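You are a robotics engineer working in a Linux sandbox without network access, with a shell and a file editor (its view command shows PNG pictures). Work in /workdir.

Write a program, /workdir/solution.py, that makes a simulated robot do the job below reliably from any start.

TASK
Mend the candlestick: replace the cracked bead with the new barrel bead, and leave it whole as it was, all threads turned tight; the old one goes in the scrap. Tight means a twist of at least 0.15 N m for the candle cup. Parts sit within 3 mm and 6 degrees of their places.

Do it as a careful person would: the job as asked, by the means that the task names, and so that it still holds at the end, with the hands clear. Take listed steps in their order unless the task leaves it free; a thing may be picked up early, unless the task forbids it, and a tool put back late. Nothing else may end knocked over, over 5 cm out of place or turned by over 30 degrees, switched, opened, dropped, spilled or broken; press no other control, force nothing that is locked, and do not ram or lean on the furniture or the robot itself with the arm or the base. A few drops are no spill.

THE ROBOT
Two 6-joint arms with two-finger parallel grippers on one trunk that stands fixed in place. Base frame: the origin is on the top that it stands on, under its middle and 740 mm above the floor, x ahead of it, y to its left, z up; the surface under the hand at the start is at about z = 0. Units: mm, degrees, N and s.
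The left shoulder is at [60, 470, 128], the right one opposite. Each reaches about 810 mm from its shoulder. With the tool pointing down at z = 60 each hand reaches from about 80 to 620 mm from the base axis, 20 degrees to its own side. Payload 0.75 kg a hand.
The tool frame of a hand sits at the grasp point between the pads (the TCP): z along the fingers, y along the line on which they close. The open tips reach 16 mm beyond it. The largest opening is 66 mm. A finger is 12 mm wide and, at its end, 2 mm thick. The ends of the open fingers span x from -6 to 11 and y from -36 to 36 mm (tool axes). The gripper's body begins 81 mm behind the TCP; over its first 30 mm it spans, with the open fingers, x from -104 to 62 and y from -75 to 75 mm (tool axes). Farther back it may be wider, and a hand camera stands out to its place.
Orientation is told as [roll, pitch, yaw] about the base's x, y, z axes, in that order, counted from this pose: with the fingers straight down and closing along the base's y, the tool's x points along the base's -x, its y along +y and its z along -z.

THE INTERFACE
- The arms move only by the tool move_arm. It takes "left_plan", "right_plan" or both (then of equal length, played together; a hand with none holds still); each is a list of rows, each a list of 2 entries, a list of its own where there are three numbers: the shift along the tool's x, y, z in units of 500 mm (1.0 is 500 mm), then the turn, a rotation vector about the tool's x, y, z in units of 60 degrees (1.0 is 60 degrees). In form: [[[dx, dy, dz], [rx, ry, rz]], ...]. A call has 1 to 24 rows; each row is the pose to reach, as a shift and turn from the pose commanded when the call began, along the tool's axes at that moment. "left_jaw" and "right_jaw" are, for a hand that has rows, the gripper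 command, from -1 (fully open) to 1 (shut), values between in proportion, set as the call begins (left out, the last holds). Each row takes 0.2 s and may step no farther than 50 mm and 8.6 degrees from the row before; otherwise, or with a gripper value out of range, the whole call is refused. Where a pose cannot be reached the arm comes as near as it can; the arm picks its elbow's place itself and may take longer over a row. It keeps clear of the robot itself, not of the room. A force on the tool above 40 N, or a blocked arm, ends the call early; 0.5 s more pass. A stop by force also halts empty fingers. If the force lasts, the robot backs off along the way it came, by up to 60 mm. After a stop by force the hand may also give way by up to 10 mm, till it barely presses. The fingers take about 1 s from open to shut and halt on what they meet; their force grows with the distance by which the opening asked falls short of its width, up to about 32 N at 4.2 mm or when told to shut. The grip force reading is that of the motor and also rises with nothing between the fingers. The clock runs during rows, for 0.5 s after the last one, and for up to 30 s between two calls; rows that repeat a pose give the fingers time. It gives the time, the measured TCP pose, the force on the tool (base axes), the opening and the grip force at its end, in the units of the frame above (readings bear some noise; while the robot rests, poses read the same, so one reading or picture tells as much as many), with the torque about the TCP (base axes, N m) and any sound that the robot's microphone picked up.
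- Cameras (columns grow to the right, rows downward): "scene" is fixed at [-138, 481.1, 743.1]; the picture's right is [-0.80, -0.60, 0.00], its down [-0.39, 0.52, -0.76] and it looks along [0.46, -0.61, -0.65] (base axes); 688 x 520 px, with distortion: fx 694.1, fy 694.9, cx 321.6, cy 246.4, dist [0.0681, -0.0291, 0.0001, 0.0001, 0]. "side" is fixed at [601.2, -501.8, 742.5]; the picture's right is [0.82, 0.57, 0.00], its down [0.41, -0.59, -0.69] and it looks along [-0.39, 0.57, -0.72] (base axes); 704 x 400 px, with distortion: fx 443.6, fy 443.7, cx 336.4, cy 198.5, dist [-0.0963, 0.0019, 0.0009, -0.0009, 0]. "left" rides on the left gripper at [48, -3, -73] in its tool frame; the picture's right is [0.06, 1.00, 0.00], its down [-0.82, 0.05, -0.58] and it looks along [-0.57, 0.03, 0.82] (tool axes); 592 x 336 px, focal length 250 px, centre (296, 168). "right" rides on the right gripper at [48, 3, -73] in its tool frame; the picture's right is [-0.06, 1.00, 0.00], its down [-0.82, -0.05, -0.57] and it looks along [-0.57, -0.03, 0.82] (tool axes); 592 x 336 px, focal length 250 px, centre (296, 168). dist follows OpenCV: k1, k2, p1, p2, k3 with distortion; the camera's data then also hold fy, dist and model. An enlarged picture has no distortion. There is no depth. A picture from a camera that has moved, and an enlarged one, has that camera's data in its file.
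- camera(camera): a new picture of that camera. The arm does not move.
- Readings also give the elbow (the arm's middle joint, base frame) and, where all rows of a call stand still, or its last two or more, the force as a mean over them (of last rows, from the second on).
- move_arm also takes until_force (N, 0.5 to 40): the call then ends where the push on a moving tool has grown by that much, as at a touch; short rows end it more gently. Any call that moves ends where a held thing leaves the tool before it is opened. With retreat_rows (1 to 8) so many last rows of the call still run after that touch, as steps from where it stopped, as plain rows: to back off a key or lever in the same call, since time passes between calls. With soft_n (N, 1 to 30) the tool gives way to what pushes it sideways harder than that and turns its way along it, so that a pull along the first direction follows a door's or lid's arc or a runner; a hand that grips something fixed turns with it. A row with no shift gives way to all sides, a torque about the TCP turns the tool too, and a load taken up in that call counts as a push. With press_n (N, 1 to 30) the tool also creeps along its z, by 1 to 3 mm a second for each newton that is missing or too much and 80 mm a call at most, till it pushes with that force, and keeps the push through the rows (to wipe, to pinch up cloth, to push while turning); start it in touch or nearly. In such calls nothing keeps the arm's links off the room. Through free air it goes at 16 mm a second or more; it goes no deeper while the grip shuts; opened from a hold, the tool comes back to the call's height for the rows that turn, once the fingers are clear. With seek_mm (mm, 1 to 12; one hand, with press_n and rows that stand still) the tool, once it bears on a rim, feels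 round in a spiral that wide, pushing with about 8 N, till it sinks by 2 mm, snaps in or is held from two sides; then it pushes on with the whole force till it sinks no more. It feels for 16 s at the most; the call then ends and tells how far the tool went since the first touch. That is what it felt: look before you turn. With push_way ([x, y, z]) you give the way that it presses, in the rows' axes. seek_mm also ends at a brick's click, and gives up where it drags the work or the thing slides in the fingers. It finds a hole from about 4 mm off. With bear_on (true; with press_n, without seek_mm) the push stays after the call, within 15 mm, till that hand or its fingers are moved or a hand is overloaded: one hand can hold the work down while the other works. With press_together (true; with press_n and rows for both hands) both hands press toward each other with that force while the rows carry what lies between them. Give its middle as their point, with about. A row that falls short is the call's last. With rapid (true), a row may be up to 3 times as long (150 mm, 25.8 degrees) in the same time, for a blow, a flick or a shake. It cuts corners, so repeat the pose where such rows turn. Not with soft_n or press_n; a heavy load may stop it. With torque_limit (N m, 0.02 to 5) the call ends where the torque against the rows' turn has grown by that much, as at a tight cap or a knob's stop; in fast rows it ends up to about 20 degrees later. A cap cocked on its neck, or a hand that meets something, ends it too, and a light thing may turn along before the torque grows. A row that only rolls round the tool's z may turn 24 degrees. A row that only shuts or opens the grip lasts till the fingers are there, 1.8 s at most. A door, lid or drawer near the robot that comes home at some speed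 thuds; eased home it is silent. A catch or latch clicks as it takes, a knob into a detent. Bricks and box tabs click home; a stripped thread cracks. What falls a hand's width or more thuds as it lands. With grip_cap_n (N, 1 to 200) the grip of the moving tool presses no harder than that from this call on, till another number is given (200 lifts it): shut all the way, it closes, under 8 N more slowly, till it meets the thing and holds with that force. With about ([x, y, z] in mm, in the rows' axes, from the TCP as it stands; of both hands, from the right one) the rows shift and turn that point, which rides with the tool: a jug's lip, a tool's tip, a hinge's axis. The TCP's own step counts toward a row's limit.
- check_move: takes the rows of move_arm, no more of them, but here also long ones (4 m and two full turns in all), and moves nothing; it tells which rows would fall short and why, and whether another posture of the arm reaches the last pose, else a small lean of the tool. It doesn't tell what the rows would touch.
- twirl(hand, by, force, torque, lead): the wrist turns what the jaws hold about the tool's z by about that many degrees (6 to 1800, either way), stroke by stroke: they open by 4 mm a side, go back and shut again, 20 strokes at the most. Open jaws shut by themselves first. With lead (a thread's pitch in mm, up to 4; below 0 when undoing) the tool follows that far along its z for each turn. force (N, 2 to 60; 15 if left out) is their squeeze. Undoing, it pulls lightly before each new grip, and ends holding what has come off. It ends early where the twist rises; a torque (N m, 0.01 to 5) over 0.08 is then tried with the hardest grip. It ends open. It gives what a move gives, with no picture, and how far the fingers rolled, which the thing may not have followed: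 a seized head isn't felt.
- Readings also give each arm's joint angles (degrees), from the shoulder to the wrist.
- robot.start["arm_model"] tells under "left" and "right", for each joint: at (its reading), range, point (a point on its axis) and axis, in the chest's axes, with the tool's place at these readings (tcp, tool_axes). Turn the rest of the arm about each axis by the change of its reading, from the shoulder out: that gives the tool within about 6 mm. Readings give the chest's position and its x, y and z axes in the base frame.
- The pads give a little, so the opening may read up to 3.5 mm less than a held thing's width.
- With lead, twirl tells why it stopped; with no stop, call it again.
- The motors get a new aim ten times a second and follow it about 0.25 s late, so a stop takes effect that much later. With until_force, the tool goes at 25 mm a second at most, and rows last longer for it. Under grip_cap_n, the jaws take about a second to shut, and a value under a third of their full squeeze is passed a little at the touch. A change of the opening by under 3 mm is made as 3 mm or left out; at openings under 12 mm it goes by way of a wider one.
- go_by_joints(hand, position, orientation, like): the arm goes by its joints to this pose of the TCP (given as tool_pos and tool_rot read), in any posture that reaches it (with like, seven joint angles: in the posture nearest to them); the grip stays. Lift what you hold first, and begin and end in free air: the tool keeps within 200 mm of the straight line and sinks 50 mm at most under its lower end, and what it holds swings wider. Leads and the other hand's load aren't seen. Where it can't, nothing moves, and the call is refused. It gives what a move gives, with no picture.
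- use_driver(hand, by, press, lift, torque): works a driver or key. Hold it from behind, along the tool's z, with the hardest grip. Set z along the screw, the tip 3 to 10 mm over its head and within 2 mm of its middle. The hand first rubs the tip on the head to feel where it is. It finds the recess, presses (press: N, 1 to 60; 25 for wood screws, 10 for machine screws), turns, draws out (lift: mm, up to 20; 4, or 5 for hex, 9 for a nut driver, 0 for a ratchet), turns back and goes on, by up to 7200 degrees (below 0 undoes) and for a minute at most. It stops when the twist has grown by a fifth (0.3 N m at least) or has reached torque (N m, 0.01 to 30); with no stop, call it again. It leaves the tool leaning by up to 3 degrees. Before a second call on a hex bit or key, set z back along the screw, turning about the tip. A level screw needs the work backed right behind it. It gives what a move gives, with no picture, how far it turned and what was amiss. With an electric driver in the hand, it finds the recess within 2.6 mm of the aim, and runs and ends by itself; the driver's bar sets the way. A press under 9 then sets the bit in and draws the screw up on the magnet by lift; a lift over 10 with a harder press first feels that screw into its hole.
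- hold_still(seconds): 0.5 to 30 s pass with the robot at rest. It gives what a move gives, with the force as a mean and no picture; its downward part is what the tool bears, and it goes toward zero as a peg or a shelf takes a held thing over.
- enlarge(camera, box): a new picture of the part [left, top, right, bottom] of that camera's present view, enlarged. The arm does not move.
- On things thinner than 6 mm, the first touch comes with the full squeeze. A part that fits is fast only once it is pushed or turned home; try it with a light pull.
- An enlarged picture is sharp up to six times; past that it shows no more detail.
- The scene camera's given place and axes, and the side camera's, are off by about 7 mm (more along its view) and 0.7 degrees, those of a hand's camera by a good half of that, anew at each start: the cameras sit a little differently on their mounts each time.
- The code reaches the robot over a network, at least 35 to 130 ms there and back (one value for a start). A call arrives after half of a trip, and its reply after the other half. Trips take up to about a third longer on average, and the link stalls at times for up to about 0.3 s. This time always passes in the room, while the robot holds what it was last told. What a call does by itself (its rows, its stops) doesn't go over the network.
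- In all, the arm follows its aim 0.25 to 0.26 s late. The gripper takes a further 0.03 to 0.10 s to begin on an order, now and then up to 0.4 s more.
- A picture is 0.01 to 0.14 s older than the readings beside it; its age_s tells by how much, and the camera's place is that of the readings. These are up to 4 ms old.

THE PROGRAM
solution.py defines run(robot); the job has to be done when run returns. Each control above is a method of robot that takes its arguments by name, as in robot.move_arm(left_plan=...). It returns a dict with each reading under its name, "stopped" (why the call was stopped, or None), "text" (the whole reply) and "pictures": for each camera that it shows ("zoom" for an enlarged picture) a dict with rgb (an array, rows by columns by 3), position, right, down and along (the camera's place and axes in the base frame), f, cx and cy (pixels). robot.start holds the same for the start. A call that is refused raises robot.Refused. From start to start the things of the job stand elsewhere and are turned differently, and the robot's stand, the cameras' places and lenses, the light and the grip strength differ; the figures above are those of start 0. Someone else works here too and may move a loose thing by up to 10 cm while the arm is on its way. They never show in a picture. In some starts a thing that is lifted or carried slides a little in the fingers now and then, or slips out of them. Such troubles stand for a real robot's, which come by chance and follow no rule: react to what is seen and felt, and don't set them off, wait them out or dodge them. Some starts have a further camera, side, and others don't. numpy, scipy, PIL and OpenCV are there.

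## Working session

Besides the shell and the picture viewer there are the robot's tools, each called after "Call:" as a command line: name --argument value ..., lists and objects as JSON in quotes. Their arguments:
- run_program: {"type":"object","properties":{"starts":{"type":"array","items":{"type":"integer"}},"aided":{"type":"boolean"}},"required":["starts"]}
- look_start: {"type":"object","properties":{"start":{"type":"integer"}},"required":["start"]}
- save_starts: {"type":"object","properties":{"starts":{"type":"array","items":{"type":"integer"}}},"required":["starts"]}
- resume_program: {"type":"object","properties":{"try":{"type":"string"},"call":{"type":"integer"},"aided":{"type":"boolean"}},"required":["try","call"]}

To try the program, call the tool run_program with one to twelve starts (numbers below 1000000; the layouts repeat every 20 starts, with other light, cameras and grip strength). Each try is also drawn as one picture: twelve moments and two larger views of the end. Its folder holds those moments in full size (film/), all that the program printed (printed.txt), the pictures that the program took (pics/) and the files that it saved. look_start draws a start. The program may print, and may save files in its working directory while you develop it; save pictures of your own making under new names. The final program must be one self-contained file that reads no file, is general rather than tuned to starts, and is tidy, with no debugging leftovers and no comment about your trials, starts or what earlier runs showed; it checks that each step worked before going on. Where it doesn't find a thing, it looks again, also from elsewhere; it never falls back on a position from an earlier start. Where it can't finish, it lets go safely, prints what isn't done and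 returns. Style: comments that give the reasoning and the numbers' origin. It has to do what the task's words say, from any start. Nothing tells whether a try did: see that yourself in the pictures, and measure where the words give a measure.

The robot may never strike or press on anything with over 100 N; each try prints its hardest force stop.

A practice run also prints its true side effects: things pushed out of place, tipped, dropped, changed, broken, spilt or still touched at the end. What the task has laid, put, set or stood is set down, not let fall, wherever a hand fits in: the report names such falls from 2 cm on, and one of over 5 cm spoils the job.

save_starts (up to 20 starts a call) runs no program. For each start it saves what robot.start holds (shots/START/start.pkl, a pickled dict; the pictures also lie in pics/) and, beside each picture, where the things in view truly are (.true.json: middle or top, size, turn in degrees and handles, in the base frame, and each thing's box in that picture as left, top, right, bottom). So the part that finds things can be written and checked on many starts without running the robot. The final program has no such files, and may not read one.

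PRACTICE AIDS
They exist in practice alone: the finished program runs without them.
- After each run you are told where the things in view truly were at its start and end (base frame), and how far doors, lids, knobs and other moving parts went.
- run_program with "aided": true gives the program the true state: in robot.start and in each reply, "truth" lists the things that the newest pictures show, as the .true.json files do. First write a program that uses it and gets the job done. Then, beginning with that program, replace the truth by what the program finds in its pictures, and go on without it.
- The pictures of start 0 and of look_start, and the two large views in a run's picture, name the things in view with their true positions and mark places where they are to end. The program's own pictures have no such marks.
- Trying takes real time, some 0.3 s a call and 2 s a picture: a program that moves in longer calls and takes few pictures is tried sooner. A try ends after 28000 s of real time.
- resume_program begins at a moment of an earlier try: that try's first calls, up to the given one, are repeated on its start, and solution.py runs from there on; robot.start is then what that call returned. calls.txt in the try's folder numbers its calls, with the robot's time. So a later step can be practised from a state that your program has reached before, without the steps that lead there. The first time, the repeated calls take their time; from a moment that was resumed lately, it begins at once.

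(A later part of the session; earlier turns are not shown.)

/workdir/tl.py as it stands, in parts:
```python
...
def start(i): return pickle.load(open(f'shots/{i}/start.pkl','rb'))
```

```bash
cd /workdir && cat src/c_arm.py src/dev.py e.py mk.sh mont.py tl.py
```

```text
# ---------------------------------------------------------------- the arms

JOINTS = [0, 1, 3, 4, 5, 6]        # the interface lists a seventh, which is locked
FULL_OPENING = 66.0


class Arm:
    """One arm: where it truly is, and how to make it go where it should."""

    def __init__(self, robot, belief, name):
        self.robot, self.belief, self.name = robot, belief, name
        self.side = 1 if name == 'left' else -1
        model, start = robot.start['arm_model'][name], robot.start
        chest, chest_axes = np.array(start['chest position']), squared_up(start['chest axes'])
        self.zero = np.array(model['at'])[JOINTS] * DEG
        self.limits = np.array(model['range'])[JOINTS] * DEG
        self.pivots = chest + np.array(model['point'])[JOINTS] @ chest_axes.T
        self.hinges = unit(np.array(model['axis'])[JOINTS] @ chest_axes.T)
        self.zero_pose = chest + chest_axes @ model['tcp'], chest_axes @ squared_up(model['tool_axes'])
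        self.shoulder = self.pivots[1]
        # The hand's camera in tool axes, as the interface gives it.
        self.lens = np.array([47.7, -2.85 * self.side, -73.1])
        self.lens_axes = squared_up([[0.06 * self.side, 0.9982, 0], [-0.8165, 0.049 * self.side, -0.5752],
                                     [-0.574, 0.0345 * self.side, 0.818]])
        # Why the readings are off: the joints' zeros (most at the wrist), bending
        # under weight, how the arm stands, how the camera sits, and a small
        # remainder that is new at every pose.
        self.offsets = belief.add(np.array([1, 0.7, 0.7, 3, 2.5, 2]) * DEG)
        self.bending = belief.add(np.array([0.02, 0.25, 0.4, 1, 1, 0.02]) * DEG)
        self.stand = belief.add([0.5 * DEG] * 3 + [3] * 3)
        self.mount = belief.add([0.45 * DEG] * 3 + [6] * 3)
        self.remainder = belief.add(np.ones(6))
        # Why a joint rests off its command (degrees): sag per unit of load, half
        # the width of its friction band, that band's growth with the arm's reach,
        # and a drifting rest. These starting values are refined at every move.
        self.lag = np.array([[0, 0.24, 0, 0], [0.44, 0.02, 0.31, 0], [0.38, 0.2, 0.2, 0],
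                             [1.3, 0.2, 0, 0], [0.8, 0.25, 0, 0], [0, 0.18, 0, 0]]) * DEG
        self.lag_cov = np.tile(np.diag(np.array([0.05, 0.06, 0.03, 0.3]) * DEG) ** 2, (6, 1, 1))
        self.q, self.jaw, self.load = self.zero.copy(), -1.0, None
        self.bias = np.zeros(6)
        self.read(start)
        self.lose_command()

    # -- kinematics

    def chain(self, q):
        """TCP, tool axes, and each joint's point and axis, at these joint angles."""
        turn, shift, pivots, hinges = np.eye(3), np.zeros(3), np.empty((6, 3)), np.empty((6, 3))
        for j in range(6):
            pivots[j], hinges[j] = turn @ self.pivots[j] + shift, turn @ self.hinges[j]
            turn = turn @ rotation(self.hinges[j] * (q[j] - self.zero[j]))
            shift = pivots[j] - turn @ self.pivots[j]
        return turn @ self.zero_pose[0] + shift, turn @ self.zero_pose[1], pivots, hinges

    def solve(self, tcp, tool, q):
        """Joint angles near q that give a pose, and by how many mm they miss it."""
        q = q.copy()
        for _ in range(40):
            at, axes, pivots, hinges = self.chain(q)
            miss = np.r_[tcp - at, 200 * rotvec(tool @ axes.T)]
            if norm(miss) < 0.01:
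                break
            jacobian = np.vstack([np.cross(hinges, at - pivots).T, 200 * hinges.T])
            step = np.linalg.solve(jacobian.T @ jacobian + 4 * np.eye(6), jacobian.T @ miss)
            q += step * min(1, 0.3 / abs(step).max())
        return q, norm(miss)

    def weight_on(self, q):
        """The arm's own weight on each joint, in units of a 300 mm lever."""
        tcp, _, pivots, hinges = self.chain(q)
        lever = np.cross(UP, hinges)
        return sum(share * ((point - pivots) * lever).sum(1) * (np.arange(6) <= last)
                   for point, share, last in ((pivots[2], 0.3, 1), (pivots[4], 0.7, 2), (tcp, 0.7, 4))) / -300

    def true_chain(self, q):
        x = self.belief.x
        tcp, tool, pivots, hinges = self.chain(q + x[self.offsets] + x[self.bending] * self.weight_on(q))
        turn = rotation(x[self.stand[:3]])
        shift = self.shoulder + x[self.stand[3:]] - turn @ self.shoulder
        return turn @ tcp + shift, turn @ tool, pivots @ turn.T + shift, hinges @ turn.T

    def readings_for(self, tcp, tool, near):
        """The joint readings at which the hand truly has this pose, and by how much they miss."""
        x = self.belief.x
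        turn = rotation(x[self.stand[:3]])
        q, miss = self.solve(self.shoulder + turn.T @ (tcp - self.shoulder - x[self.stand[3:]]),
                             turn.T @ tool, near + x[self.offsets])
        return q - x[self.offsets] - x[self.bending] * self.weight_on(q - x[self.offsets]), miss

    def posture(self, tcp, tool):
        """Readings for a pose, elbow up and wrist bent down; None if it is out of easy reach."""
        bearing = heading(tcp - 150 * tool[:, 2] - self.shoulder)
        roll = (heading(np.cross(tool[:, 1], UP)) - bearing + 180) % 360 - 180
        q, miss = self.readings_for(tcp, tool, np.array([-self.side * bearing, 0, 85, 0, 60, -self.side * roll]) * DEG)
        return q if miss < 0.5 and self.easy(q) else None

    def easy(self, q):
        """Off the joints' stops, and neither elbow nor wrist straight, where the arm loses a freedom."""
        return ((q > self.limits[:, 0] + 4 * DEG).all() and (q < self.limits[:, 1] - 4 * DEG).all()
                and q[2] > 22 * DEG and q[4] > 12 * DEG and abs(q[3]) < 100 * DEG)

    def pose(self):
        """The true TCP and tool axes, as far as is known."""
        key = self.q.tobytes() + self.belief.x[self.offsets[0]:self.remainder[-1] + 1].tobytes()
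        if key != self.pose_key:
            tcp, tool, _, _ = self.true_chain(self.q)
            x = self.belief.x[self.remainder]
            self.pose_key, self.pose_now = key, (tcp + x[3:], rotation(x[:3]) @ tool)
        return self.pose_now

    def twists(self):
        """How the tool's pose depends on the belief."""
        tcp, _, pivots, hinges = self.true_chain(self.q)
        joints = np.vstack([hinges.T, np.cross(pivots, hinges).T])
        return self.belief.spread(
            np.r_[self.offsets, self.bending, self.stand, self.remainder],
            np.hstack([joints, joints * self.weight_on(self.q), turns_about(self.shoulder), shifts_along(),
                       turns_about(tcp), shifts_along()]))

    def camera_pose(self, view=None):
        tcp, tool = self.pose()
        x = self.belief.x[self.mount]
        return tcp + tool @ (self.lens + x[3:]), tool @ rotation(x[:3]) @ self.lens_axes

    def camera_twists(self, view):
        tool = self.pose()[1]
        return self.twists() + self.belief.spread(self.mount, np.hstack([turns_about(view.place, tool), shifts_along(tool)]))

    # -- readings

    def read(self, reply):
        self.reply, self.opening = reply, reply[self.name + '_grip_width']
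        self.q_told = self.solve(np.array(reply[self.name + '_tool_pos']), from_rpy(*reply[self.name + '_tool_rot']),
                                 np.array(reply[self.name + '_joint angles'])[JOINTS] * DEG)[0]
        self.q, self.pose_key = self.q_told + self.bias, None
        self.belief.reset(self.remainder, 0, [0.08 * DEG] * 3 + [0.3] * 3)

    def read_view(self, view):
        """A picture carries the camera's place, which is a fresher reading of the arm."""
        tool = view.given_axes @ self.lens_axes.T
        self.q = self.solve(view.given_place - tool @ self.lens, tool, self.q)[0]

    # -- moving

    def lag_terms(self, q, way):
        weight = self.weight_on(q)
        return np.c_[weight, -way, -way * abs(weight[1]), np.ones(6)]

    def command_for(self, q, way):
        """The command at which the joints come to rest at q, each arriving the given way (-1, 0, 1)."""
        return q - (self.lag * self.lag_terms(q, way)).sum(1)

    def lose_command(self):
        """After a stop the robot's aim is not told; take it to lie where the arm would rest."""
        self.lag[:, 3] = 0
        self.lag_cov[:, 3, :] = self.lag_cov[:, :, 3] = 0
        self.lag_cov[:, 3, 3] = (0.6 * DEG) ** 2
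        self.way = np.zeros(6)
        self.command = self.command_for(self.q, self.way)

    def learn_lag(self):
        terms = self.lag_terms(self.q, self.way)
        self.lag_cov[:, 3, 3] += (0.1 * DEG) ** 2
        for j in np.flatnonzero(self.way):
            spread = self.lag_cov[j] @ terms[j]
            gain = spread / (terms[j] @ spread + (0.1 * DEG) ** 2)
            self.lag[j] += gain * (self.q[j] - self.command[j] - self.lag[j] @ terms[j])
            self.lag_cov[j] -= np.outer(gain, spread)

    def send(self, commands, **options):
        """Plays commanded joint angles as rows. Tells whether all of them ran."""
        for first in range(0, len(commands), 24):
            tcp, tool = self.chain(self.command)[:2]
            rows = []
            for q in commands[first:first + 24]:
                at, axes = self.chain(q)[:2]
                rows.append([(tool.T @ (at - tcp) / 500).tolist(), (rotvec(tool.T @ axes) / (60 * DEG)).tolist()])
            reply = self.robot.move_arm(**{self.name + '_plan': rows, self.name + '_jaw': self.jaw}, **options)
            self.command = q
            self.read(reply)
            note('move', self, reply)
            if reply['stopped'] or 'short' in reply['text']:
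                self.lose_command()
                return False
        return True

    def follow(self, path, learn=True, **options):
        """Goes through joint readings, one a row, leading each joint by its friction band."""
        commands, last = [], self.q
        for q in path:
            moves = abs(q - last) > 0.04 * DEG
            self.way = np.where(moves, np.sign(q - last), self.way)
            last = np.where(moves, q, last)
            commands.append(self.command_for(q, self.way))
        done = self.send(self.paced(commands + commands[-1:]), **options)
        if done and learn:
            self.learn_lag()
        return done

    def paced(self, commands):
        """Splits steps that would pass a row's limits of 50 mm and 8.6 degrees."""
        out, last = [], self.command
        for q in commands:
            (a, a_axes), (b, b_axes) = self.chain(last)[:2], self.chain(q)[:2]
            count = int(max(norm(b - a) / 44, norm(rotvec(a_axes.T @ b_axes)) / (7.5 * DEG))) + 1
            out += [last + (q - last) * k / count for k in range(1, count + 1)]
            last = q
        return out

    def line_to(self, tcp, tool, step, start=None):
        """Joint readings along a straight line; None if part of it is out of reach."""
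        q = self.q if start is None else start
        at, axes = self.true_chain(q)[:2]
        turn = rotvec(tool @ axes.T)
        count = int(max(norm(tcp - at) / step, norm(turn) / (5 * DEG))) + 1
        path = []
        for t in np.arange(1, count + 1) / count:
            q, miss = self.readings_for(at + t * (tcp - at), rotation(t * turn) @ axes, q)
            if miss > 0.5:
                return None
            path.append(q)
        return path

    def straight(self, tcp, tool=None, step=12, **options):
        path = self.line_to(tcp, self.pose()[1] if tool is None else tool, step)
        if path is None:
            raise Trouble('the %s arm cannot reach that far' % self.name)
        return self.follow(path, **options)

    def settle(self, tcp, tool, within=0.7, tries=4):
        """Corrects the pose until it is met."""
        for _ in range(tries):
            at, axes = self.pose()
            if norm(at - tcp) < within and norm(rotvec(axes @ tool.T)) < within * DEG:
                break
            self.straight(tcp, tool)

    def relax(self, rows=1, **options):
        """Sets each command in the middle of its friction band, so that the arm neither creeps nor pushes."""
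        self.way = np.zeros(6)
        return self.send(self.paced([self.command_for(self.q, self.way)] * rows), **options)

    def open_to(self, opening):
        self.jaw = float(np.clip(1 - 2 * opening / FULL_OPENING, -1, 1))


# ======== development only
import os, time, pickle
np.set_printoptions(precision=2,suppress=True,linewidth=220)
DEV=dict(n=0,verbose=1,t=0,truth=None)
def _save(view,tag,marks):
    im=np.clip(view.rgb[:,:,::-1],0,255).astype(np.uint8).copy()
    for uv,c in marks:
        for q in uv: cv2.circle(im,(int(q[0]),int(q[1])),0,c,-1)
    DEV['n']+=1; os.makedirs('dbg',exist_ok=True); cv2.putText(im,tag,(3,im.shape[0]-5),0,.45,(0,255,255),1)
    cv2.imwrite('dbg/%03d.jpg'%DEV['n'],im,[1,92]); return DEV['n']
def note(kind,*a):
    if kind=='fit':
        views,bodies,good,share,sur=a; ns=[]
        for v in views:
            v.refresh(); ns.append(_save(v,'%s %s %.2f %.0f %s'%(v.camera.name,'+'.join(b.name for b in bodies),share,sur,good),[(v.pixel(p),(255,0,255)) for _,_,p,_ in outlines(v,bodies)]))
        print('  fit',ns,[v.camera.name for v in views],'OK' if good else 'BAD','share %.2f surprise %.0f'%(share,sur),'; '.join('%s %s tilt %.1f'%(b.name,b.at(),angle(b.pose()[1][:,2],UP)) for b in bodies))
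    elif kind=='fingers':
        v,good,share,sur=a; tcp,tool=v.camera.pose(); v.refresh()
        n=_save(v,'fingers',[(v.pixel(tcp+finger_outline(v,v.camera.opening)[0]@tool.T),(255,0,255))])
        x=v.camera.belief.x[v.camera.mount]; print('  fingers',n,v.camera.name,good,'%.2f %.0f'%(share,sur),x[:3]/DEG,x[3:])
    elif kind=='move':
        arm,r=a; h=arm.name; DEV['t']=r['t']
        if DEV['verbose']>1 or r['stopped'] or 'short' in r['text']:
            p,R=arm.pose(); print('   t%.1f %s'%(r['t'],h),p,'lean %.1f'%angle(R[:,2],-UP),'F',r[h+'_contact_force'],'Tz',r[h+'_ft_torque'][2],'w',r[h+'_grip_width'],r[h+'_gripper_force'],r['stopped'] or '')
        ex=extra(r)
        if ex: print('    >>',ex)
    else: print('[%.0f]'%DEV['t'],kind,*a)
def extra(r):
    return [l for l in r['text'].split('\n') if not l.startswith(('t:','left_','right_','chest','left joints allow','right joints allow'))]
def truth(robot,*names):
    r=robot.camera(camera='scene')
    return [(t['name'],t['centre'],t['yaw'],t['tilt']) for t in r.get('truth',[]) if 'centre' in t and any(n in t['name'] for n in names)]
STACK=[('rod',0),('foot',0),('green',30),('spacer',62),('barrel',74),('spacer',104),('orange',116),('purple',143),('pan',163),('cup',168)]
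def shoot(robot,cam,pts=None,pad=12):
    if pts is None: pic=robot.camera(camera=cam.name)['pictures'][cam.name]
    else:
        v=cam.wide.refresh(); uv=v.pixel(pts); m=pad*v.f/v.depth(pts.mean(0))
        lo=np.clip(uv.min(0)-m,0,v.size-20); hi=np.clip(uv.max(0)+m,lo+20,v.size)
        pic=robot.enlarge(camera=cam.name,box=[int(lo[0]),int(lo[1]),int(hi[0]),int(hi[1])])['pictures']['zoom']
    v=View(pic,cam)
    if isinstance(cam,Arm):
        q0=cam.q.copy(); p0=cam.chain(cam.q_told)[0]; cam.read_view(v); print('   cam-reading',cam.chain(cam.q)[0]-p0)
    return v.refresh()
def cloud(b):
    base,axes=b.pose(); return base+np.vstack([p.points for p in b.pieces])@axes.T
def joint_move(a,q,step=35):
    n=int(max(norm(a.chain(q)[0]-a.chain(a.q)[0])/step,abs(q-a.q).max()/(6*DEG)))+2
    t=np.arange(1,n+1)/n; t=.5*t+.5*(t*t*(3-2*t))
    return a.follow([a.q+(q-a.q)*k for k in t])
def view_pose(a,target,az,lean,dist):
    R=hand_axes(az,lean); return target-R@a.lens_axes[:,2]*dist-R@a.lens,R
def setup(robot):
    B=Belief(); L=Arm(robot,B,'left'); R=Arm(robot,B,'right'); C=FixedCamera(B,'scene')
    for c in (L,R,C): c.wide=View(robot.start['pictures'][c.name],c)
    S=Body(B,'stick',STACK[1:])
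    for p in blobs(C.wide,'green',46,20):
        S.put(p*[1,1,0],[20,20,.01])
        if fit(B,[shoot(robot,C,cloud(S),30)],[S]): break
    joint_move(L,L.posture(np.array([220,300,280.]),hand_axes(-30,10)))
    for a in (R,L):
        az=heading(S.at()-a.shoulder)
        for k,(d,lean,dist,z) in enumerate(((0,0,300,110),(-60,5,270,110),(-30,35,220,105),(30,35,220,105),(60,5,270,110),(0,20,240,110))):
            p,T=view_pose(a,S.at(z),az+d,lean,dist); q=a.posture(p,T)
            if q is None: print('no',k); continue
            joint_move(a,q); a.relax()
            if k==0: fit_fingers(B,shoot(robot,a,a.pose()[0]+np.array([[5,40,5],[5,-40,5]])@a.pose()[1].T,18))
            fit(B,[shoot(robot,a,cloud(S),30 if k==0 else 10)],[S])
            print(a.name,'off',B.x[a.offsets]/DEG,np.sqrt(np.diag(B.cov))[a.offsets]/DEG,'mount',B.x[a.mount[3:]],'miss',a.pose()[0]-p)
        joint_move(a,a.posture(np.array([220,300*a.side,280.]),hand_axes(-30*a.side,10)))
    return B,L,R,C,S
def run(robot):
    B,L,R,C,S=setup(robot); DEV['verbose']=2
    az=heading(S.at()-R.shoulder); T=hand_axes(az,0)
    joint_move(R,R.posture(S.at(245),T)); R.settle(S.at(238),T)
    fit(B,[shoot(robot,R,cloud(S))],[S])
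    R.open_to(46); R.straight(S.at(203),T,step=8); R.settle(S.at(203),T)
    fit(B,[shoot(robot,R,cloud(S))],[S]); print(R.pose()[0]-S.at(203))
    R.jaw=1.; R.relax(5,grip_cap_n=30)
    print(truth(robot,'cup','foot'))
    for k in range(3):
        r=robot.twirl(hand='right',by=-90,force=30,lead=-1); R.read(r); note('move',R,r); print(r['text'] if k==0 else ''); print(truth(robot,'cup','foot','pan','green'))
#!/bin/bash
cd /workdir; cat src/[a-c]_*.py src/dev.py e.py > solution.py; python3 -m py_compile solution.py
import sys,cv2,numpy as np
def mont(files,out,cols=3,w=None,label=True):
    ims=[cv2.imread(f) if isinstance(f,str) else f for f in files]
    if w: ims=[cv2.resize(i,(w,int(i.shape[0]*w/i.shape[1])),interpolation=cv2.INTER_AREA) for i in ims]
    H=max(i.shape[0] for i in ims);W=max(i.shape[1] for i in ims)
    rows=(len(ims)+cols-1)//cols
    o=np.zeros((rows*H,min(cols,len(ims))*W,3),np.uint8)
    for k,i in enumerate(ims):
        r,c=divmod(k,cols); o[r*H:r*H+i.shape[0],c*W:c*W+i.shape[1]]=i
        if label and isinstance(files[k],str): cv2.putText(o,files[k].split('/')[-1][:-4],(c*W+3,r*H+14),0,0.5,(0,255,255),1)
    cv2.imwrite(out,o)
if __name__=='__main__':
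    mont(sys.argv[3:],'v/m.png',int(sys.argv[1]),int(sys.argv[2]) or None)
import pickle,json,glob,numpy as np
def things(i):
    T={}
    for f in sorted(glob.glob(f'shots/{i}/pics/000_*.true.json')):
        for t in json.load(open(f))['things']:
            T.setdefault((t['name'],tuple(t.get('centre',t.get('top')))),t)
    return list(T.values())
def start(i): return pickle.load(open(f'shots/{i}/start.pkl','rb'))
```

```bash
cd /workdir && tail -12 runs/007_start9/calls.txt | cut -c1-220; ls runs/007_start9; grep -n "fingers rolled" -B14 -A6 runs/007_start9/printed.txt | cut -c1-260 | head -60
```

```text
38 59.8 s move_arm
39 59.9 s enlarge
40 61.8 s move_arm
41 61.9 s enlarge
42 63.6 s move_arm
43 63.6 s camera
44 128.5 s twirl
45 128.6 s camera
46 149.7 s twirl
47 149.8 s camera
48 163.3 s twirl
49 163.4 s camera
calls.txt
dbg
film
film.png
pics
printed.txt
solution.py
34-   t55.9 right [301.7  -93.54 244.37] lean 0.3 F [-4.0, -7.3, -4.3] Tz -0.09 w 66.0 0.0 
35-   t56.9 right [303.72 -91.73 233.92] lean 0.2 F [1.8, 1.6, 1.8] Tz 0.0 w 66.0 0.0 
36-   t57.9 right [302.32 -92.77 241.11] lean 0.1 F [0.6, 0.8, -2.8] Tz -0.04 w 66.0 0.1 
37-   t58.8 right [301.1  -91.4  237.43] lean 0.4 F [1.3, 0.6, 2.0] Tz 0.04 w 66.0 0.0 
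38-   t59.8 right [304.   -93.51 237.22] lean 0.1 F [3.7, 6.3, 1.0] Tz 0.06 w 66.0 0.0 
39-   cam-reading [-0.06  0.13 -0.19]
40-  fit [12] ['right'] OK share 0.75 surprise 9 stick [303.23 -92.59  -0.  ] tilt 0.0
41-   t61.8 right [303.07 -92.   203.04] lean 0.3 F [4.3, 7.0, 1.9] Tz -0.04 w 46.0 0.1 
42-   cam-reading [-0.59  0.45  0.04]
43-  fit [13] ['right'] OK share 0.67 surprise 3 stick [303.   -92.55  -0.  ] tilt 0.0
44-[-0.4   1.5  -0.15]
45-   t63.6 right [303.81 -92.46 202.77] lean 0.3 F [-1.3, -3.1, -0.3] Tz -0.01 w 28.6 32.9 
46-[('candle cup', [305.0, -90.0, 188.0], -90.0, 0), ('candlestick foot', [305.0, -90.0, 88.0], -90.0, 0)]
47-   t128.5 right [306.18 -88.98 196.13] lean 0.5 F [3.3, 4.3, 1.5] Tz -0.05 w 66.0 0.1 
48:    >> ['fingers rolled: -60.0', 'strokes: 4']
49-t: 128.5
50-left_tool_pos: [216.5, 306.9, 275.0]
51-left_tool_rot: [0.2, -8.4, -28.4]
52-left_contact_force: [-0.3, 0.5, -1.2]
53-left_mean force: [0.1, -0.02, 0.21]
54-left_ft_torque: [0.0, 0.02, -0.03]
--
56-left_gripper_force: 0.1
57-left_joint angles: [48.9, -29.5, 0.0, 109.1, -3.1, 92.6, 20.1]
58-left_elbow: [-3.0, 542.0, 417.8]
59-right_tool_pos: [304.2, -86.5, 198.8]
60-right_tool_rot: [-3.0, -0.9, -162.1]
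61-right_contact_force: [3.3, 4.3, 1.5]
62-right_mean force: [3.82, 5.08, 2.42]
63-right_ft_torque: [-0.12, -0.01, -0.05]
64-right_grip_width: 66.0
65-right_gripper_force: 0.1
66-right_joint angles: [56.2, 18.3, 0.0, 71.0, 2.9, 89.6, -141.6]
67-right_elbow: [143.8, -344.9, 393.9]
68-chest position: [-0.0, -0.0, 128.0]
69-chest axes: [[1.0, 0.0, 0.0], [0.0, 1.0, 0.0], [0.0, 0.0, 1.0]]
70:fingers rolled: -60.0
71-strokes: 4
72-[('green ball bead', [305.0, -90.0, 46.0], -90.0, 0), ('drip pan', [305.0, -90.0, 170.0], -89.0, 0), ('candle cup', [305.0, -90.0, 188.0], -30.0, 0), ('candlestick foot', [305.0, -90.0, 88.0], -90.0, 0)]
73-   t149.7 right [304.75 -93.66 194.23] lean 0.9 F [-2.3, -3.7, -3.5] Tz -0.03 w 43.0 0.0 
74:    >> ['fingers rolled: -90.0', 'strokes: 2']
75-
76-[('green ball bead', [305.0, -90.0, 46.0], -90.0, 0), ('drip pan', [305.0, -90.0, 170.0], -89.0, 0), ('candle cup', [305.0, -90.0, 188.0], 59.0, 0), ('candlestick foot', [305.0, -90.0, 88.0], -90.0, 0)]
77-   t163.3 right [304.46 -92.14 195.31] lean 0.7 F [-0.1, -0.4, -1.2] Tz 0.04 w 43.9 0.0 
78:    >> ['fingers rolled: -90.0', 'strokes: 2']
79-
80-[('green ball bead', [305.0, -90.0, 46.0], -89.0, 0), ('drip pan', [305.0, -90.0, 170.0], -89.0, 0), ('candle cup', [305.0, -90.0, 188.0], 149.0, 0), ('candlestick foot', [305.0, -90.0, 88.0], -89.0, 0)]
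```

```bash
cd /workdir && cat > solution.py <<'EOF'
import os
def truth(robot,*names):
    r=robot.camera(camera='scene')
    return [(t['name'],t['centre'],t['yaw'],t['tilt']) for t in r.get('truth',[]) if 'centre' in t and any(n in t['name'] for n in names)]
def extra(r):
    return [l for l in r['text'].split('\n') if not l.startswith(('t:','left_','right_','chest','left joints allow','right joints allow'))]
def run(robot):
    print(list(robot.start.keys()))
    try: print(os.listdir('/workdir')[:5], os.getcwd())
    except Exception as e: print(e)
    for k in range(6):
        r=robot.twirl(hand='right',by=-720,force=20,lead=-1)
        print(r['t'],r['right_tool_pos'],r['right_tool_rot'],r['right_grip_width'],r['right_contact_force'],r['right_joint angles'][-1],r['stopped'],extra(r))
        print(truth(robot,'cup','foot','pan'))
        if r['right_grip_width']<33: break
    robot.enlarge(camera='scene',box=[250,150,450,300])
    robot.camera(camera='right')
EOF
```

```text
(no output)
```

Call:
resume_program --try "007_start9" --call 49 --aided true

```text
start 9: the program ran to its end; ended at 511 s after 14 calls; force stops 0; side effects: candle pan is still touched; candle cup is still touched; picture: runs/008_start9/film.png
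truly, at the start (base frame, mm): green ball bead middle [305.0, -90.0, 46.0], turned -90.0 degrees; brass spacer middle [305.0, -90.0, 68.0], turned -90.0 degrees; barrel bead middle [202.0, 162.0, 15.0], turned 70.0 degrees; brass spacer middle [305.0, -90.0, 110.0], turned -90.0 degrees; orange ball bead middle [305.0, -90.0, 129.0], turned -90.0 degrees; purple cone bead middle [305.0, -90.0, 153.0], turned -90.0 degrees; drip pan middle [305.0, -90.0, 170.0], turned -90.0 degrees; candle cup middle [305.0, -90.0, 188.0], turned -90.0 degrees; cracked bead middle [305.0, -90.0, 89.0], turned -90.0 degrees; scrap top [365.0, 110.0, 4.0], turned -90.0 degrees; candlestick foot middle [305.0, -90.0, 88.0], turned -90.0 degrees; scrap tray middle [365.0, 110.0, 11.0], turned -90.0 degrees; leaflet middle [552.0, -106.0, 133.0], turned -87.0 degrees; bead board middle [300.0, -305.0, 3.0], turned -90.0 degrees
truly, at the end (base frame, mm): green ball bead middle [311.0, -92.0, 46.0], turned -82.0 degrees; brass spacer middle [311.0, -92.0, 68.0], turned -81.0 degrees; barrel bead middle [202.0, 162.0, 15.0], turned 70.0 degrees; brass spacer middle [311.0, -91.0, 110.0], turned -81.0 degrees; orange ball bead middle [312.0, -92.0, 130.0], turned -47.0 degrees; purple cone bead middle [312.0, -92.0, 153.0], turned -43.0 degrees; drip pan middle [311.0, -92.0, 170.0], turned 131.0 degrees; candle cup middle [312.0, -91.0, 189.0], turned -171.0 degrees; cracked bead middle [311.0, -91.0, 89.0], turned -81.0 degrees; scrap top [365.0, 110.0, 4.0], turned -90.0 degrees; candlestick foot middle [311.0, -92.0, 88.0], turned -82.0 degrees; leaflet middle [552.0, -106.0, 133.0], turned -87.0 degrees; scrap tray middle [365.0, 110.0, 11.0], turned -90.0 degrees; bead board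 middle [300.0, -305.0, 3.0], turned -90.0 degrees; oval stone middle [193.0, 452.0, 14.0], turned -112.0 degrees; square stone middle [253.0, 452.0, 13.0], turned -101.0 degrees
['stopped', 'text', 't', 'left_tool_pos', 'left_tool_rot', 'left_contact_force', 'left_ft_torque', 'left_grip_width', 'left_gripper_force', 'left_joint angles', 'left_elbow', 'right_tool_pos', 'right_tool_rot', 'right_contact_force', 'right_ft_torque', 'right_grip_width', 'right_gripper_force', 'right_joint angles', 'right_elbow', 'chest position', 'chest axes', 'taken', 'truth', 'pictures', 'arm_model']
['t7.py', 't5b.py', 'fit005b.pkl', 't1.py', 'src'] /workdir/runs/008_start9
226.1 [301.3, -87.3, 191.8] [-2.7, -0.1, -128.1] 66.0 [1.7, 1.9, -0.7] -175.4 None ['fingers rolled: -3.0', 'strokes: 3']
[('drip pan', [304.0, -90.0, 170.0], -92.0, 0), ('candle cup', [305.0, -90.0, 188.0], 150.0, 0), ('candlestick foot', [305.0, -90.0, 88.0], -89.0, 0)]
292.9 [302.7, -86.6, 187.9] [-2.3, -0.1, -128.2] 66.0 [0.7, 1.7, 0.0] -175.3 None ['fingers rolled: -115.0', 'strokes: 4']
[('drip pan', [305.0, -89.0, 170.0], 22.0, 0), ('candle cup', [305.0, -90.0, 188.0], 150.0, 0), ('candlestick foot', [305.0, -90.0, 88.0], -89.0, 0)]
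343.2 [303.7, -85.2, 185.6] [-1.3, -0.1, -127.8] 54.4 [0.0, -2.1, 0.2] -175.2 the arm has no room for the strokes ['fingers rolled: -3.0', 'strokes: 3', 'stopped: the arm has no room for the strokes']
[('drip pan', [304.0, -90.0, 170.0], 23.0, 0), ('candle cup', [305.0, -90.0, 188.0], 150.0, 0), ('candlestick foot', [305.0, -90.0, 88.0], -89.0, 0)]
394.3 [303.6, -84.2, 186.2] [-0.6, -0.3, -127.5] 54.4 [1.9, 1.3, -0.3] -175.1 the arm has no room for the strokes ['fingers rolled: -3.0', 'strokes: 3', 'stopped: the arm has no room for the strokes']
[('drip pan', [304.0, -90.0, 170.0], 24.0, 0), ('candle cup', [305.0, -90.0, 188.0], 150.0, 0), ('candlestick foot', [305.0, -90.0, 88.0], -89.0, 0)]
462.3 [311.0, -84.9, 183.1] [0.1, 0.2, -128.0] 65.8 [1.8, 2.4, 1.0] -175.2 None ['fingers rolled: -121.0', 'strokes: 4']
[('drip pan', [311.0, -91.0, 170.0], 139.0, 0), ('candle cup', [311.0, -92.0, 189.0], -175.0, 0), ('candlestick foot', [311.0, -92.0, 88.0], -82.0, 0)]
510.6 [311.3, -85.9, 194.2] [-1.3, 0.2, 141.0] 39.8 [1.6, 1.7, 1.3] -84.1 the grip shut on nothing ['fingers rolled: 0.0', 'strokes: 0', 'stopped: the grip shut on nothing']
[('drip pan', [311.0, -92.0, 170.0], 131.0, 1), ('candle cup', [311.0, -92.0, 189.0], -171.0, 0), ('candlestick foot', [311.0, -92.0, 88.0], -82.0, 0)]
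```

```bash
cd /workdir && cat > solution.py <<'EOF'
import numpy as np
def truth(robot,*names):
    r=robot.camera(camera='scene')
    return [(t['name'][-4:],t['centre'],t['yaw'],t['tilt']) for t in r.get('truth',[]) if 'centre' in t and any(n in t['name'] for n in names)]
def extra(r):
    return [l for l in r['text'].split('\n') if not l.startswith(('t:','left_','right_','chest','left joints allow','right joints allow'))]
def show(tag,r): print(tag,r['t'],r['right_tool_pos'],r['right_tool_rot'],r['right_grip_width'],r['right_contact_force'],r['right_ft_torque'][2],r['right_joint angles'][-1],r['stopped'] or '',extra(r) or '')
def roll(robot,by,**o):
    n=int(abs(by)/23.5)+1
    r=robot.move_arm(right_plan=[[[0,0,0],[0,0,by*k/n/60]] for k in list(range(1,n+1))+[n]],**o); show('roll%d'%by,r); return r
def jaw(robot,v,dz=0,**o):
    r=robot.move_arm(right_plan=[[[0,0,dz/500],[0,0,0]]]*(1 if dz==0 else 4),right_jaw=v,**o); return r
def run(robot):
    print(robot.start['arm_model']['right']['range'],robot.start['right_joint angles'],robot.start['taken'])
    jaw(robot,-0.3); roll(robot,160)
    for k in range(10):
        show('grip',jaw(robot,1))
        roll(robot,-320)
        print(truth(robot,'cup','foot','pan'))
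        jaw(robot,-0.3); roll(robot,320)
EOF
```

```text
(no output)
```

Call:
resume_program --try "007_start9" --call 43 --aided true

```text
start 9: the program ran to its end; ended at 161 s after 52 calls; force stops 0; side effects: none; picture: runs/009_start9/film.png
truly, at the start (base frame, mm): green ball bead middle [305.0, -90.0, 46.0], turned -90.0 degrees; brass spacer middle [305.0, -90.0, 68.0], turned -90.0 degrees; barrel bead middle [202.0, 162.0, 15.0], turned 70.0 degrees; brass spacer middle [305.0, -90.0, 110.0], turned -90.0 degrees; orange ball bead middle [305.0, -90.0, 129.0], turned -90.0 degrees; purple cone bead middle [305.0, -90.0, 153.0], turned -90.0 degrees; drip pan middle [305.0, -90.0, 170.0], turned -90.0 degrees; candle cup middle [305.0, -90.0, 188.0], turned -90.0 degrees; cracked bead middle [305.0, -90.0, 89.0], turned -90.0 degrees; scrap top [365.0, 110.0, 4.0], turned -90.0 degrees; candlestick foot middle [305.0, -90.0, 88.0], turned -90.0 degrees; scrap tray middle [365.0, 110.0, 11.0], turned -90.0 degrees; leaflet middle [552.0, -106.0, 133.0], turned -87.0 degrees; bead board middle [300.0, -305.0, 3.0], turned -90.0 degrees
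truly, at the end (base frame, mm): green ball bead middle [305.0, -90.0, 46.0], turned -90.0 degrees; brass spacer middle [305.0, -90.0, 68.0], turned -90.0 degrees; barrel bead middle [202.0, 162.0, 15.0], turned 70.0 degrees; brass spacer middle [305.0, -90.0, 110.0], turned -90.0 degrees; orange ball bead middle [305.0, -90.0, 130.0], turned -90.0 degrees; purple cone bead middle [305.0, -90.0, 153.0], turned -90.0 degrees; drip pan middle [305.0, -90.0, 170.0], turned -90.0 degrees; candle cup middle [305.0, -90.0, 192.0], turned -135.0 degrees; cracked bead middle [305.0, -90.0, 89.0], turned -90.0 degrees; scrap top [365.0, 110.0, 4.0], turned -90.0 degrees; candlestick foot middle [305.0, -90.0, 88.0], turned -90.0 degrees; leaflet middle [552.0, -106.0, 133.0], turned -87.0 degrees; scrap tray middle [365.0, 110.0, 11.0], turned -90.0 degrees; bead board middle [300.0, -305.0, 3.0], turned -90.0 degrees; oval stone middle [193.0, 452.0, 14.0], turned -112.0 degrees; square stone middle [253.0, 452.0, 13.0], turned -101.0 degrees
320 104.0 [301.9, -88.8, 208.4] [-2.4, 2.4, -103.8] 43.0 [3.5, 4.1, 3.3] 0.08 160.1  
grip 105.2 [302.0, -89.4, 208.4] [-2.4, 2.2, -103.9] 28.6 [-1.3, -1.7, -0.4] 0.06 160.1  
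roll-320 108.8 [301.8, -88.9, 208.9] [-3.4, 0.3, -144.5] 28.6 [0.8, 0.7, 1.8] -0.07 -159.2  
[(' pan', [305.0, -90.0, 170.0], -90.0, 0), (' cup', [305.0, -90.0, 192.0], 68.0, 1), ('foot', [305.0, -90.0, 88.0], -90.0, 0)]
roll320 113.5 [301.2, -89.2, 208.5] [-2.4, 2.3, -103.6] 42.8 [-1.9, -0.8, -0.5] 0.07 159.9  
grip 114.6 [301.7, -89.1, 208.4] [-2.4, 2.4, -103.9] 28.1 [-1.4, -4.7, 0.1] 0.02 160.2  
roll-320 118.2 [302.0, -89.3, 208.4] [-3.2, 0.3, -144.4] 28.1 [-0.6, -2.6, 0.5] -0.08 -159.3  
[(' pan', [305.0, -90.0, 170.0], -90.0, 0), (' cup', [305.0, -90.0, 192.0], 27.0, 0), ('foot', [305.0, -90.0, 88.0], -90.0, 0)]
roll320 122.8 [301.1, -88.5, 208.3] [-2.5, 2.5, -103.6] 43.0 [0.2, 0.6, 0.2] 0.1 159.9  
grip 124.0 [301.6, -88.9, 208.2] [-2.4, 2.4, -104.0] 28.2 [2.1, 1.2, 2.5] 0.04 160.3  
roll-320 127.6 [301.8, -89.2, 208.2] [-3.3, 0.3, -144.3] 28.1 [0.8, 0.1, 0.4] -0.08 -159.4  
[(' pan', [305.0, -90.0, 170.0], -90.0, 0), (' cup', [305.0, -90.0, 192.0], -13.0, 1), ('foot', [305.0, -90.0, 88.0], -90.0, 0)]
roll320 132.3 [300.8, -89.0, 208.0] [-2.5, 2.3, -103.5] 43.0 [-0.5, -1.1, -0.3] 0.05 159.7  
grip 133.5 [301.6, -89.3, 208.0] [-2.5, 2.3, -104.0] 28.6 [0.4, 0.3, -0.4] -0.05 160.2  
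roll-320 137.1 [301.7, -89.2, 208.1] [-3.4, 0.2, -144.5] 28.6 [2.2, 1.7, 0.5] -0.08 -159.2  
[(' pan', [305.0, -90.0, 170.0], -90.0, 0), (' cup', [305.0, -90.0, 192.0], -53.0, 1), ('foot', [305.0, -90.0, 88.0], -90.0, 0)]
roll320 141.8 [301.6, -88.4, 208.3] [-2.3, 2.5, -103.8] 42.8 [1.8, 0.7, 1.1] 0.05 160.1  
grip 142.9 [301.5, -89.3, 208.3] [-2.4, 2.3, -103.8] 28.1 [-1.6, -1.0, -0.6] 0.01 160.1  
roll-320 146.5 [301.5, -89.1, 208.4] [-3.3, 0.2, -144.5] 28.1 [2.0, 1.9, 0.0] -0.08 -159.2  
[(' pan', [305.0, -90.0, 170.0], -90.0, 0), (' cup', [305.0, -90.0, 192.0], -94.0, 1), ('foot', [305.0, -90.0, 88.0], -90.0, 0)]
roll320 151.2 [301.1, -89.3, 208.3] [-2.4, 2.2, -103.7] 43.0 [-1.0, -2.2, -0.7] 0.07 160.0  
grip 152.3 [301.6, -89.0, 208.3] [-2.3, 2.4, -103.9] 28.3 [1.8, 1.9, 2.2] -0.04 160.2  
roll-320 155.9 [301.7, -89.4, 208.7] [-3.2, 0.2, -144.5] 28.3 [0.5, 0.5, 0.6] -0.04 -159.2  
[(' pan', [305.0, -90.0, 170.0], -90.0, 0), (' cup', [305.0, -90.0, 192.0], -136.0, 1), ('foot', [305.0, -90.0, 88.0], -90.0, 0)]
roll320 160.6 [301.2, -89.2, 209.1] [-2.4, 2.3, -103.6] 42.4 [1.1, 0.6, 0.4] 0.08 159.9
```

```bash
cd /workdir && head -24 runs/009_start9/printed.txt | cut -c1-230
```

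```text
[[-175.0, 175.0], [-104.0, 70.0], [0.0, 0.0], [2.0, 178.0], [-175.0, 175.0], [-105.0, 126.0], [-175.0, 175.0]] [56.2, 17.5, 0.0, 70.9, 3.1, 90.7, 0.2] 
roll160 66.8 [301.3, -89.8, 205.9] [-2.6, 2.0, -103.9] 42.8 [0.4, 0.0, -0.7] 0.11 160.1  
grip 67.8 [301.6, -90.2, 206.0] [-2.5, 1.9, -103.9] 28.1 [-0.6, -3.3, -0.6] 0.04 160.1  
roll-320 71.4 [301.6, -89.4, 206.8] [-3.3, -0.1, -144.7] 27.9 [0.7, 0.4, 1.9] -0.12 -159.0  
[(' pan', [305.0, -90.0, 170.0], -90.0, 0), (' cup', [305.0, -90.0, 189.0], -130.0, 0), ('foot', [305.0, -90.0, 88.0], -90.0, 0)]
roll320 76.0 [301.2, -89.8, 207.1] [-2.5, 1.9, -104.1] 42.9 [-1.2, -3.3, -2.9] 0.04 160.3  
grip 77.0 [301.8, -90.2, 207.2] [-2.4, 1.9, -104.2] 28.6 [-1.7, -5.3, 0.1] 0.07 160.5  
roll-320 80.6 [301.5, -89.6, 208.1] [-3.3, -0.1, -144.6] 28.6 [1.8, 0.9, 3.1] -0.07 -159.1  
[(' pan', [305.0, -90.0, 170.0], -90.0, 0), (' cup', [305.0, -90.0, 190.0], -170.0, 0), ('foot', [305.0, -90.0, 88.0], -90.0, 0)]
roll320 85.2 [301.7, -89.6, 208.0] [-2.4, 2.1, -104.0] 42.6 [0.4, -1.7, 0.5] 0.06 160.2  
grip 86.4 [302.1, -89.5, 208.0] [-2.3, 2.2, -104.0] 28.5 [1.6, 0.3, 0.3] 0.04 160.2  
roll-320 90.0 [302.0, -89.4, 208.5] [-3.2, 0.2, -144.5] 28.3 [1.5, 0.7, 0.2] -0.12 -159.2  
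[(' pan', [305.0, -90.0, 170.0], -90.0, 0), (' cup', [305.0, -90.0, 190.0], 148.0, 0), ('foot', [305.0, -90.0, 88.0], -90.0, 0)]
roll320 94.7 [302.2, -88.6, 208.3] [-2.3, 2.5, -103.7] 43.4 [1.7, 0.9, 0.2] 0.08 160.0  
grip 95.8 [301.9, -89.7, 208.3] [-2.3, 2.2, -103.7] 28.1 [-0.1, -1.1, 0.4] 0.09 160.0  
roll-320 99.4 [301.9, -89.6, 208.7] [-3.3, 0.2, -144.5] 28.1 [0.5, -1.1, -0.4] -0.14 -159.2  
[(' pan', [305.0, -90.0, 170.0], -90.0, 0), (' cup', [305.0, -90.0, 191.0], 109.0, 0), ('foot', [305.0, -90.0, 88.0], -90.0, 0)]
roll320 104.0 [301.9, -88.8, 208.4] [-2.4, 2.4, -103.8] 43.0 [3.5, 4.1, 3.3] 0.08 160.1  
grip 105.2 [302.0, -89.4, 208.4] [-2.4, 2.2, -103.9] 28.6 [-1.3, -1.7, -0.4] 0.06 160.1  
roll-320 108.8 [301.8, -88.9, 208.9] [-3.4, 0.3, -144.5] 28.6 [0.8, 0.7, 1.8] -0.07 -159.2  
[(' pan', [305.0, -90.0, 170.0], -90.0, 0), (' cup', [305.0, -90.0, 192.0], 68.0, 1), ('foot', [305.0, -90.0, 88.0], -90.0, 0)]
roll320 113.5 [301.2, -89.2, 208.5] [-2.4, 2.3, -103.6] 42.8 [-1.9, -0.8, -0.5] 0.07 159.9  
grip 114.6 [301.7, -89.1, 208.4] [-2.4, 2.4, -103.9] 28.1 [-1.4, -4.7, 0.1] 0.02 160.2  
roll-320 118.2 [302.0, -89.3, 208.4] [-3.2, 0.3, -144.4] 28.1 [-0.6, -2.6, 0.5] -0.08 -159.3  
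```

```bash
cd /workdir && sed -n '44,80p' runs/009_start9/calls.txt | tr '\n' ';'; cat > solution.py <<'EOF'
import numpy as np
def truth(robot,*names):
    r=robot.camera(camera='scene')
    return [(t['name'][-4:],t['centre'],t['yaw'],t['tilt']) for t in r.get('truth',[]) if 'centre' in t and any(n in t['name'] for n in names)]
def extra(r):
    return [l for l in r['text'].split('\n') if not l.startswith(('t:','left_','right_','chest','left joints allow','right joints allow'))]
def show(tag,r): print(tag,r['t'],r['right_tool_pos'],r['right_grip_width'],r['right_contact_force'],r['right_ft_torque'][2],r['right_joint angles'][-1],r['stopped'] or '',extra(r) or '')
def roll(robot,by,**o):
    n=int(abs(by)/23.5)+1
    r=robot.move_arm(right_plan=[[[0,0,0],[0,0,by*k/n/60]] for k in list(range(1,n+1))+[n]],**o); show('roll%d'%by,r); return r
def jaw(robot,v,dz=0,**o):
    r=robot.move_arm(right_plan=[[[0,0,dz/500],[0,0,0]]]*(1 if dz==0 else 4),right_jaw=v,**o); return r
def run(robot):
    show('s',robot.start)
    show('up',jaw(robot,1,-35)); print(truth(robot,'cup','foot','pan'))
    r=robot.camera(camera='scene'); p=r['pictures']['scene']; d=np.array([305,-90,190])-p['position']
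    u=p['cx']+p['f']*(d@p['right'])/(d@p['along']); v=p['cy']+p['f']*(d@p['down'])/(d@p['along'])
    robot.enlarge(camera='scene',box=[int(u-50),int(v-40),int(u+50),int(v+40)])
    robot.camera(camera='right')
    show('down',jaw(robot,1,35)); print(truth(robot,'cup','foot','pan'))
    for k in range(7):
        roll(robot,320); print(truth(robot,'cup','foot','pan'))
        jaw(robot,-0.3); roll(robot,-320); show('grip',jaw(robot,1))
EOF
sed -n '66,72p' runs/009_start9/calls.txt
```

```text
44 64.6 s move_arm;45 66.8 s move_arm;46 67.8 s move_arm;47 71.4 s move_arm;48 71.5 s camera;49 72.5 s move_arm;50 76.0 s move_arm;51 77.0 s move_arm;52 80.6 s move_arm;53 80.7 s camera;54 81.7 s move_arm;55 85.2 s move_arm;56 86.4 s move_arm;57 90.0 s move_arm;58 90.1 s camera;59 91.1 s move_arm;60 94.7 s move_arm;61 95.8 s move_arm;62 99.4 s move_arm;63 99.5 s camera;64 100.5 s move_arm;65 104.0 s move_arm;66 105.2 s move_arm;67 108.8 s move_arm;68 108.9 s camera;69 109.9 s move_arm;70 113.5 s move_arm;71 114.6 s move_arm;72 118.2 s move_arm;73 118.3 s camera;74 119.3 s move_arm;75 122.8 s move_arm;76 124.0 s move_arm;77 127.6 s move_arm;78 127.7 s camera;79 128.7 s move_arm;80 132.3 s move_arm;66 105.2 s move_arm
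67 108.8 s move_arm
68 108.9 s camera
69 109.9 s move_arm
70 113.5 s move_arm
71 114.6 s move_arm
72 118.2 s move_arm
```

Call:
resume_program --try "009_start9" --call 72 --aided true

```text
start 9: the program ran to its end; ended at 187 s after 42 calls; force stops 0; side effects: candle cup is still touched; picture: runs/010_start9/film.png
truly, at the start (base frame, mm): green ball bead middle [305.0, -90.0, 46.0], turned -90.0 degrees; brass spacer middle [305.0, -90.0, 68.0], turned -90.0 degrees; barrel bead middle [202.0, 162.0, 15.0], turned 70.0 degrees; brass spacer middle [305.0, -90.0, 110.0], turned -90.0 degrees; orange ball bead middle [305.0, -90.0, 129.0], turned -90.0 degrees; purple cone bead middle [305.0, -90.0, 153.0], turned -90.0 degrees; drip pan middle [305.0, -90.0, 170.0], turned -90.0 degrees; candle cup middle [305.0, -90.0, 188.0], turned -90.0 degrees; cracked bead middle [305.0, -90.0, 89.0], turned -90.0 degrees; scrap top [365.0, 110.0, 4.0], turned -90.0 degrees; candlestick foot middle [305.0, -90.0, 88.0], turned -90.0 degrees; scrap tray middle [365.0, 110.0, 11.0], turned -90.0 degrees; leaflet middle [552.0, -106.0, 133.0], turned -87.0 degrees; bead board middle [300.0, -305.0, 3.0], turned -90.0 degrees
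truly, at the end (base frame, mm): green ball bead middle [303.0, -74.0, 54.0], turned -163.0 degrees; brass spacer middle [300.0, -76.0, 76.0], turned -163.0 degrees; barrel bead middle [202.0, 162.0, 15.0], turned 70.0 degrees; brass spacer middle [293.0, -78.0, 117.0], turned -163.0 degrees; orange ball bead middle [290.0, -79.0, 136.0], turned -163.0 degrees; purple cone bead middle [286.0, -80.0, 159.0], turned -163.0 degrees; drip pan middle [284.0, -81.0, 176.0], turned -163.0 degrees; candle cup middle [281.0, -82.0, 194.0], turned 146.0 degrees; cracked bead middle [297.0, -77.0, 96.0], turned -163.0 degrees; scrap top [365.0, 110.0, 4.0], turned -90.0 degrees; candlestick foot middle [297.0, -77.0, 96.0], turned -163.0 degrees; leaflet middle [552.0, -106.0, 133.0], turned -87.0 degrees; scrap tray middle [365.0, 110.0, 11.0], turned -90.0 degrees; bead board middle [300.0, -305.0, 3.0], turned -90.0 degrees; oval stone middle [193.0, 452.0, 14.0], turned -112.0 degrees; square stone middle [253.0, 452.0, 13.0], turned -101.0 degrees
9 [301.0, -90.2, 208.3] 28.6 [-1.8, -4.3, 0.4] -0.13 -159.4  
roll320 134.5 [302.1, -90.6, 207.7] 28.6 [2.1, -0.1, 3.6] 0.05 160.0  
[(' pan', [305.0, -90.0, 170.0], -90.0, 0), (' cup', [305.0, -90.0, 190.0], 104.0, 0), ('foot', [305.0, -90.0, 88.0], -90.0, 0)]
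roll-320 139.3 [302.0, -89.7, 207.6] 42.8 [-0.6, 0.6, -0.9] -0.09 -159.2  
grip 140.4 [301.9, -89.7, 207.6] 28.5 [0.4, 0.5, 0.1] -0.06 -159.4  
roll320 144.0 [301.9, -89.8, 207.1] 28.3 [0.2, -1.9, 0.1] 0.09 160.1  
[(' pan', [305.0, -90.0, 170.0], -90.0, 0), (' cup', [305.0, -90.0, 189.0], 146.0, 0), ('foot', [305.0, -90.0, 88.0], -90.0, 0)]
roll-320 148.7 [301.4, -89.9, 207.0] 43.4 [-0.4, -1.4, -2.4] -0.04 -159.1  
grip 149.8 [301.3, -90.0, 207.0] 28.2 [0.7, -1.7, 0.5] -0.05 -159.2  
roll320 153.4 [301.8, -90.3, 206.5] 28.1 [1.0, -0.8, 0.9] 0.15 160.2  
[(' pan', [305.0, -90.0, 170.0], -90.0, 0), (' cup', [305.0, -90.0, 188.0], -175.0, 0), ('foot', [305.0, -90.0, 88.0], -90.0, 0)]
roll-320 158.1 [302.3, -89.2, 206.6] 43.0 [0.6, 1.2, 0.0] -0.09 -159.2  
grip 159.2 [302.4, -89.4, 206.6] 28.6 [2.1, 2.8, 0.4] -0.08 -159.2  
roll320 162.8 [302.1, -89.7, 206.1] 28.1 [-1.0, -2.5, -0.4] 0.37 159.6  
[(' pan', [305.0, -92.0, 169.0], -93.0, 0), (' cup', [305.0, -92.0, 187.0], -114.0, 0), ('foot', [305.0, -92.0, 88.0], -93.0, 0)]
roll-320 167.4 [301.6, -89.8, 206.8] 42.9 [-1.1, -2.3, -2.3] -0.08 -159.4  
grip 168.6 [302.2, -90.9, 206.6] 28.6 [-2.5, -4.4, 0.9] -0.08 -159.4  
roll320 171.6 [287.8, -81.6, 208.3] 0.0 [-0.6, -1.5, -0.8] -0.07 54.9 stopped in row 10 (right hand): the held thing left the tool; the commanded pose is now the measured one ['stopped in row 10 (right hand): the held thing left the tool; the commanded pose is now the measured one']
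[(' pan', [312.0, -69.0, 169.0], -159.0, 0), (' cup', [312.0, -69.0, 187.0], 151.0, 0), ('foot', [312.0, -69.0, 88.0], -159.0, 0)]
roll-320 175.8 [301.3, -88.8, 214.4] 42.8 [4.6, -0.7, 4.5] -0.1 -174.9  ['right hand out of reach, approached as far as the arm can: row 11 (row 11: joint 6 at its end (1 is at the shoulder); short by 1.0 mm and 21.0 degrees)']
grip 177.0 [300.4, -87.5, 213.7] 0.0 [3.8, -1.4, 3.9] -0.08 -175.1  
roll320 180.6 [286.4, -80.8, 210.1] 0.0 [0.8, 2.1, 1.1] 0.06 144.3  
[(' pan', [312.0, -71.0, 169.0], -161.0, 0), (' cup', [312.0, -71.0, 187.0], 149.0, 0), ('foot', [312.0, -71.0, 88.0], -161.0, 0)]
roll-320 185.6 [300.2, -87.7, 217.2] 42.1 [1.6, -3.2, 4.4] -0.16 -174.8  
grip 186.8 [299.3, -87.1, 215.0] 0.0 [2.4, -1.4, 3.1] -0.09 -175.3
```

```bash
cd /workdir && head -9 runs/010_start9/printed.txt | cut -c1-230; ls runs/010_start9/pics | head -8 | tr '\n' ' '; python3 mont.py 2 0 runs/010_start9/pics/*zoom.png $(ls runs/010_start9/pics/*right.png | tail -1)
```

```text
s 118.2 [302.0, -89.3, 208.6] 28.1 [-0.6, -1.4, -0.3] -0.06 -159.3  
up 119.6 [300.0, -92.1, 243.9] 28.1 [-4.5, -6.3, -5.3] -0.02 -159.3  
[(' pan', [305.0, -90.0, 170.0], -90.0, 0), (' cup', [303.0, -93.0, 227.0], 27.0, 0), ('foot', [305.0, -90.0, 88.0], -90.0, 0)]
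down 121.3 [302.6, -88.9, 209.6] 27.9 [3.4, 6.4, 7.4] -0.07 -159.4  
[(' pan', [305.0, -90.0, 170.0], -90.0, 0), (' cup', [305.0, -90.0, 192.0], 24.0, 0), ('foot', [305.0, -90.0, 88.0], -90.0, 0)]
roll320 125.0 [301.7, -89.0, 208.9] 27.9 [1.1, -0.2, -2.2] 0.14 160.0  
[(' pan', [305.0, -90.0, 170.0], -90.0, 0), (' cup', [305.0, -90.0, 191.0], 64.0, 0), ('foot', [305.0, -90.0, 88.0], -90.0, 0)]
roll-320 129.8 [301.3, -88.7, 208.3] 42.9 [0.4, -0.1, -0.5] -0.04 -159.1  
grip 130.9 [301.0, -90.2, 208.3] 28.6 [-1.8, -4.3, 0.4] -0.13 -159.4  
095_scene.json 095_scene.png 096_scene.json 096_scene.png 097_zoom.json 097_zoom.png 098_right.json 098_right.png 
```

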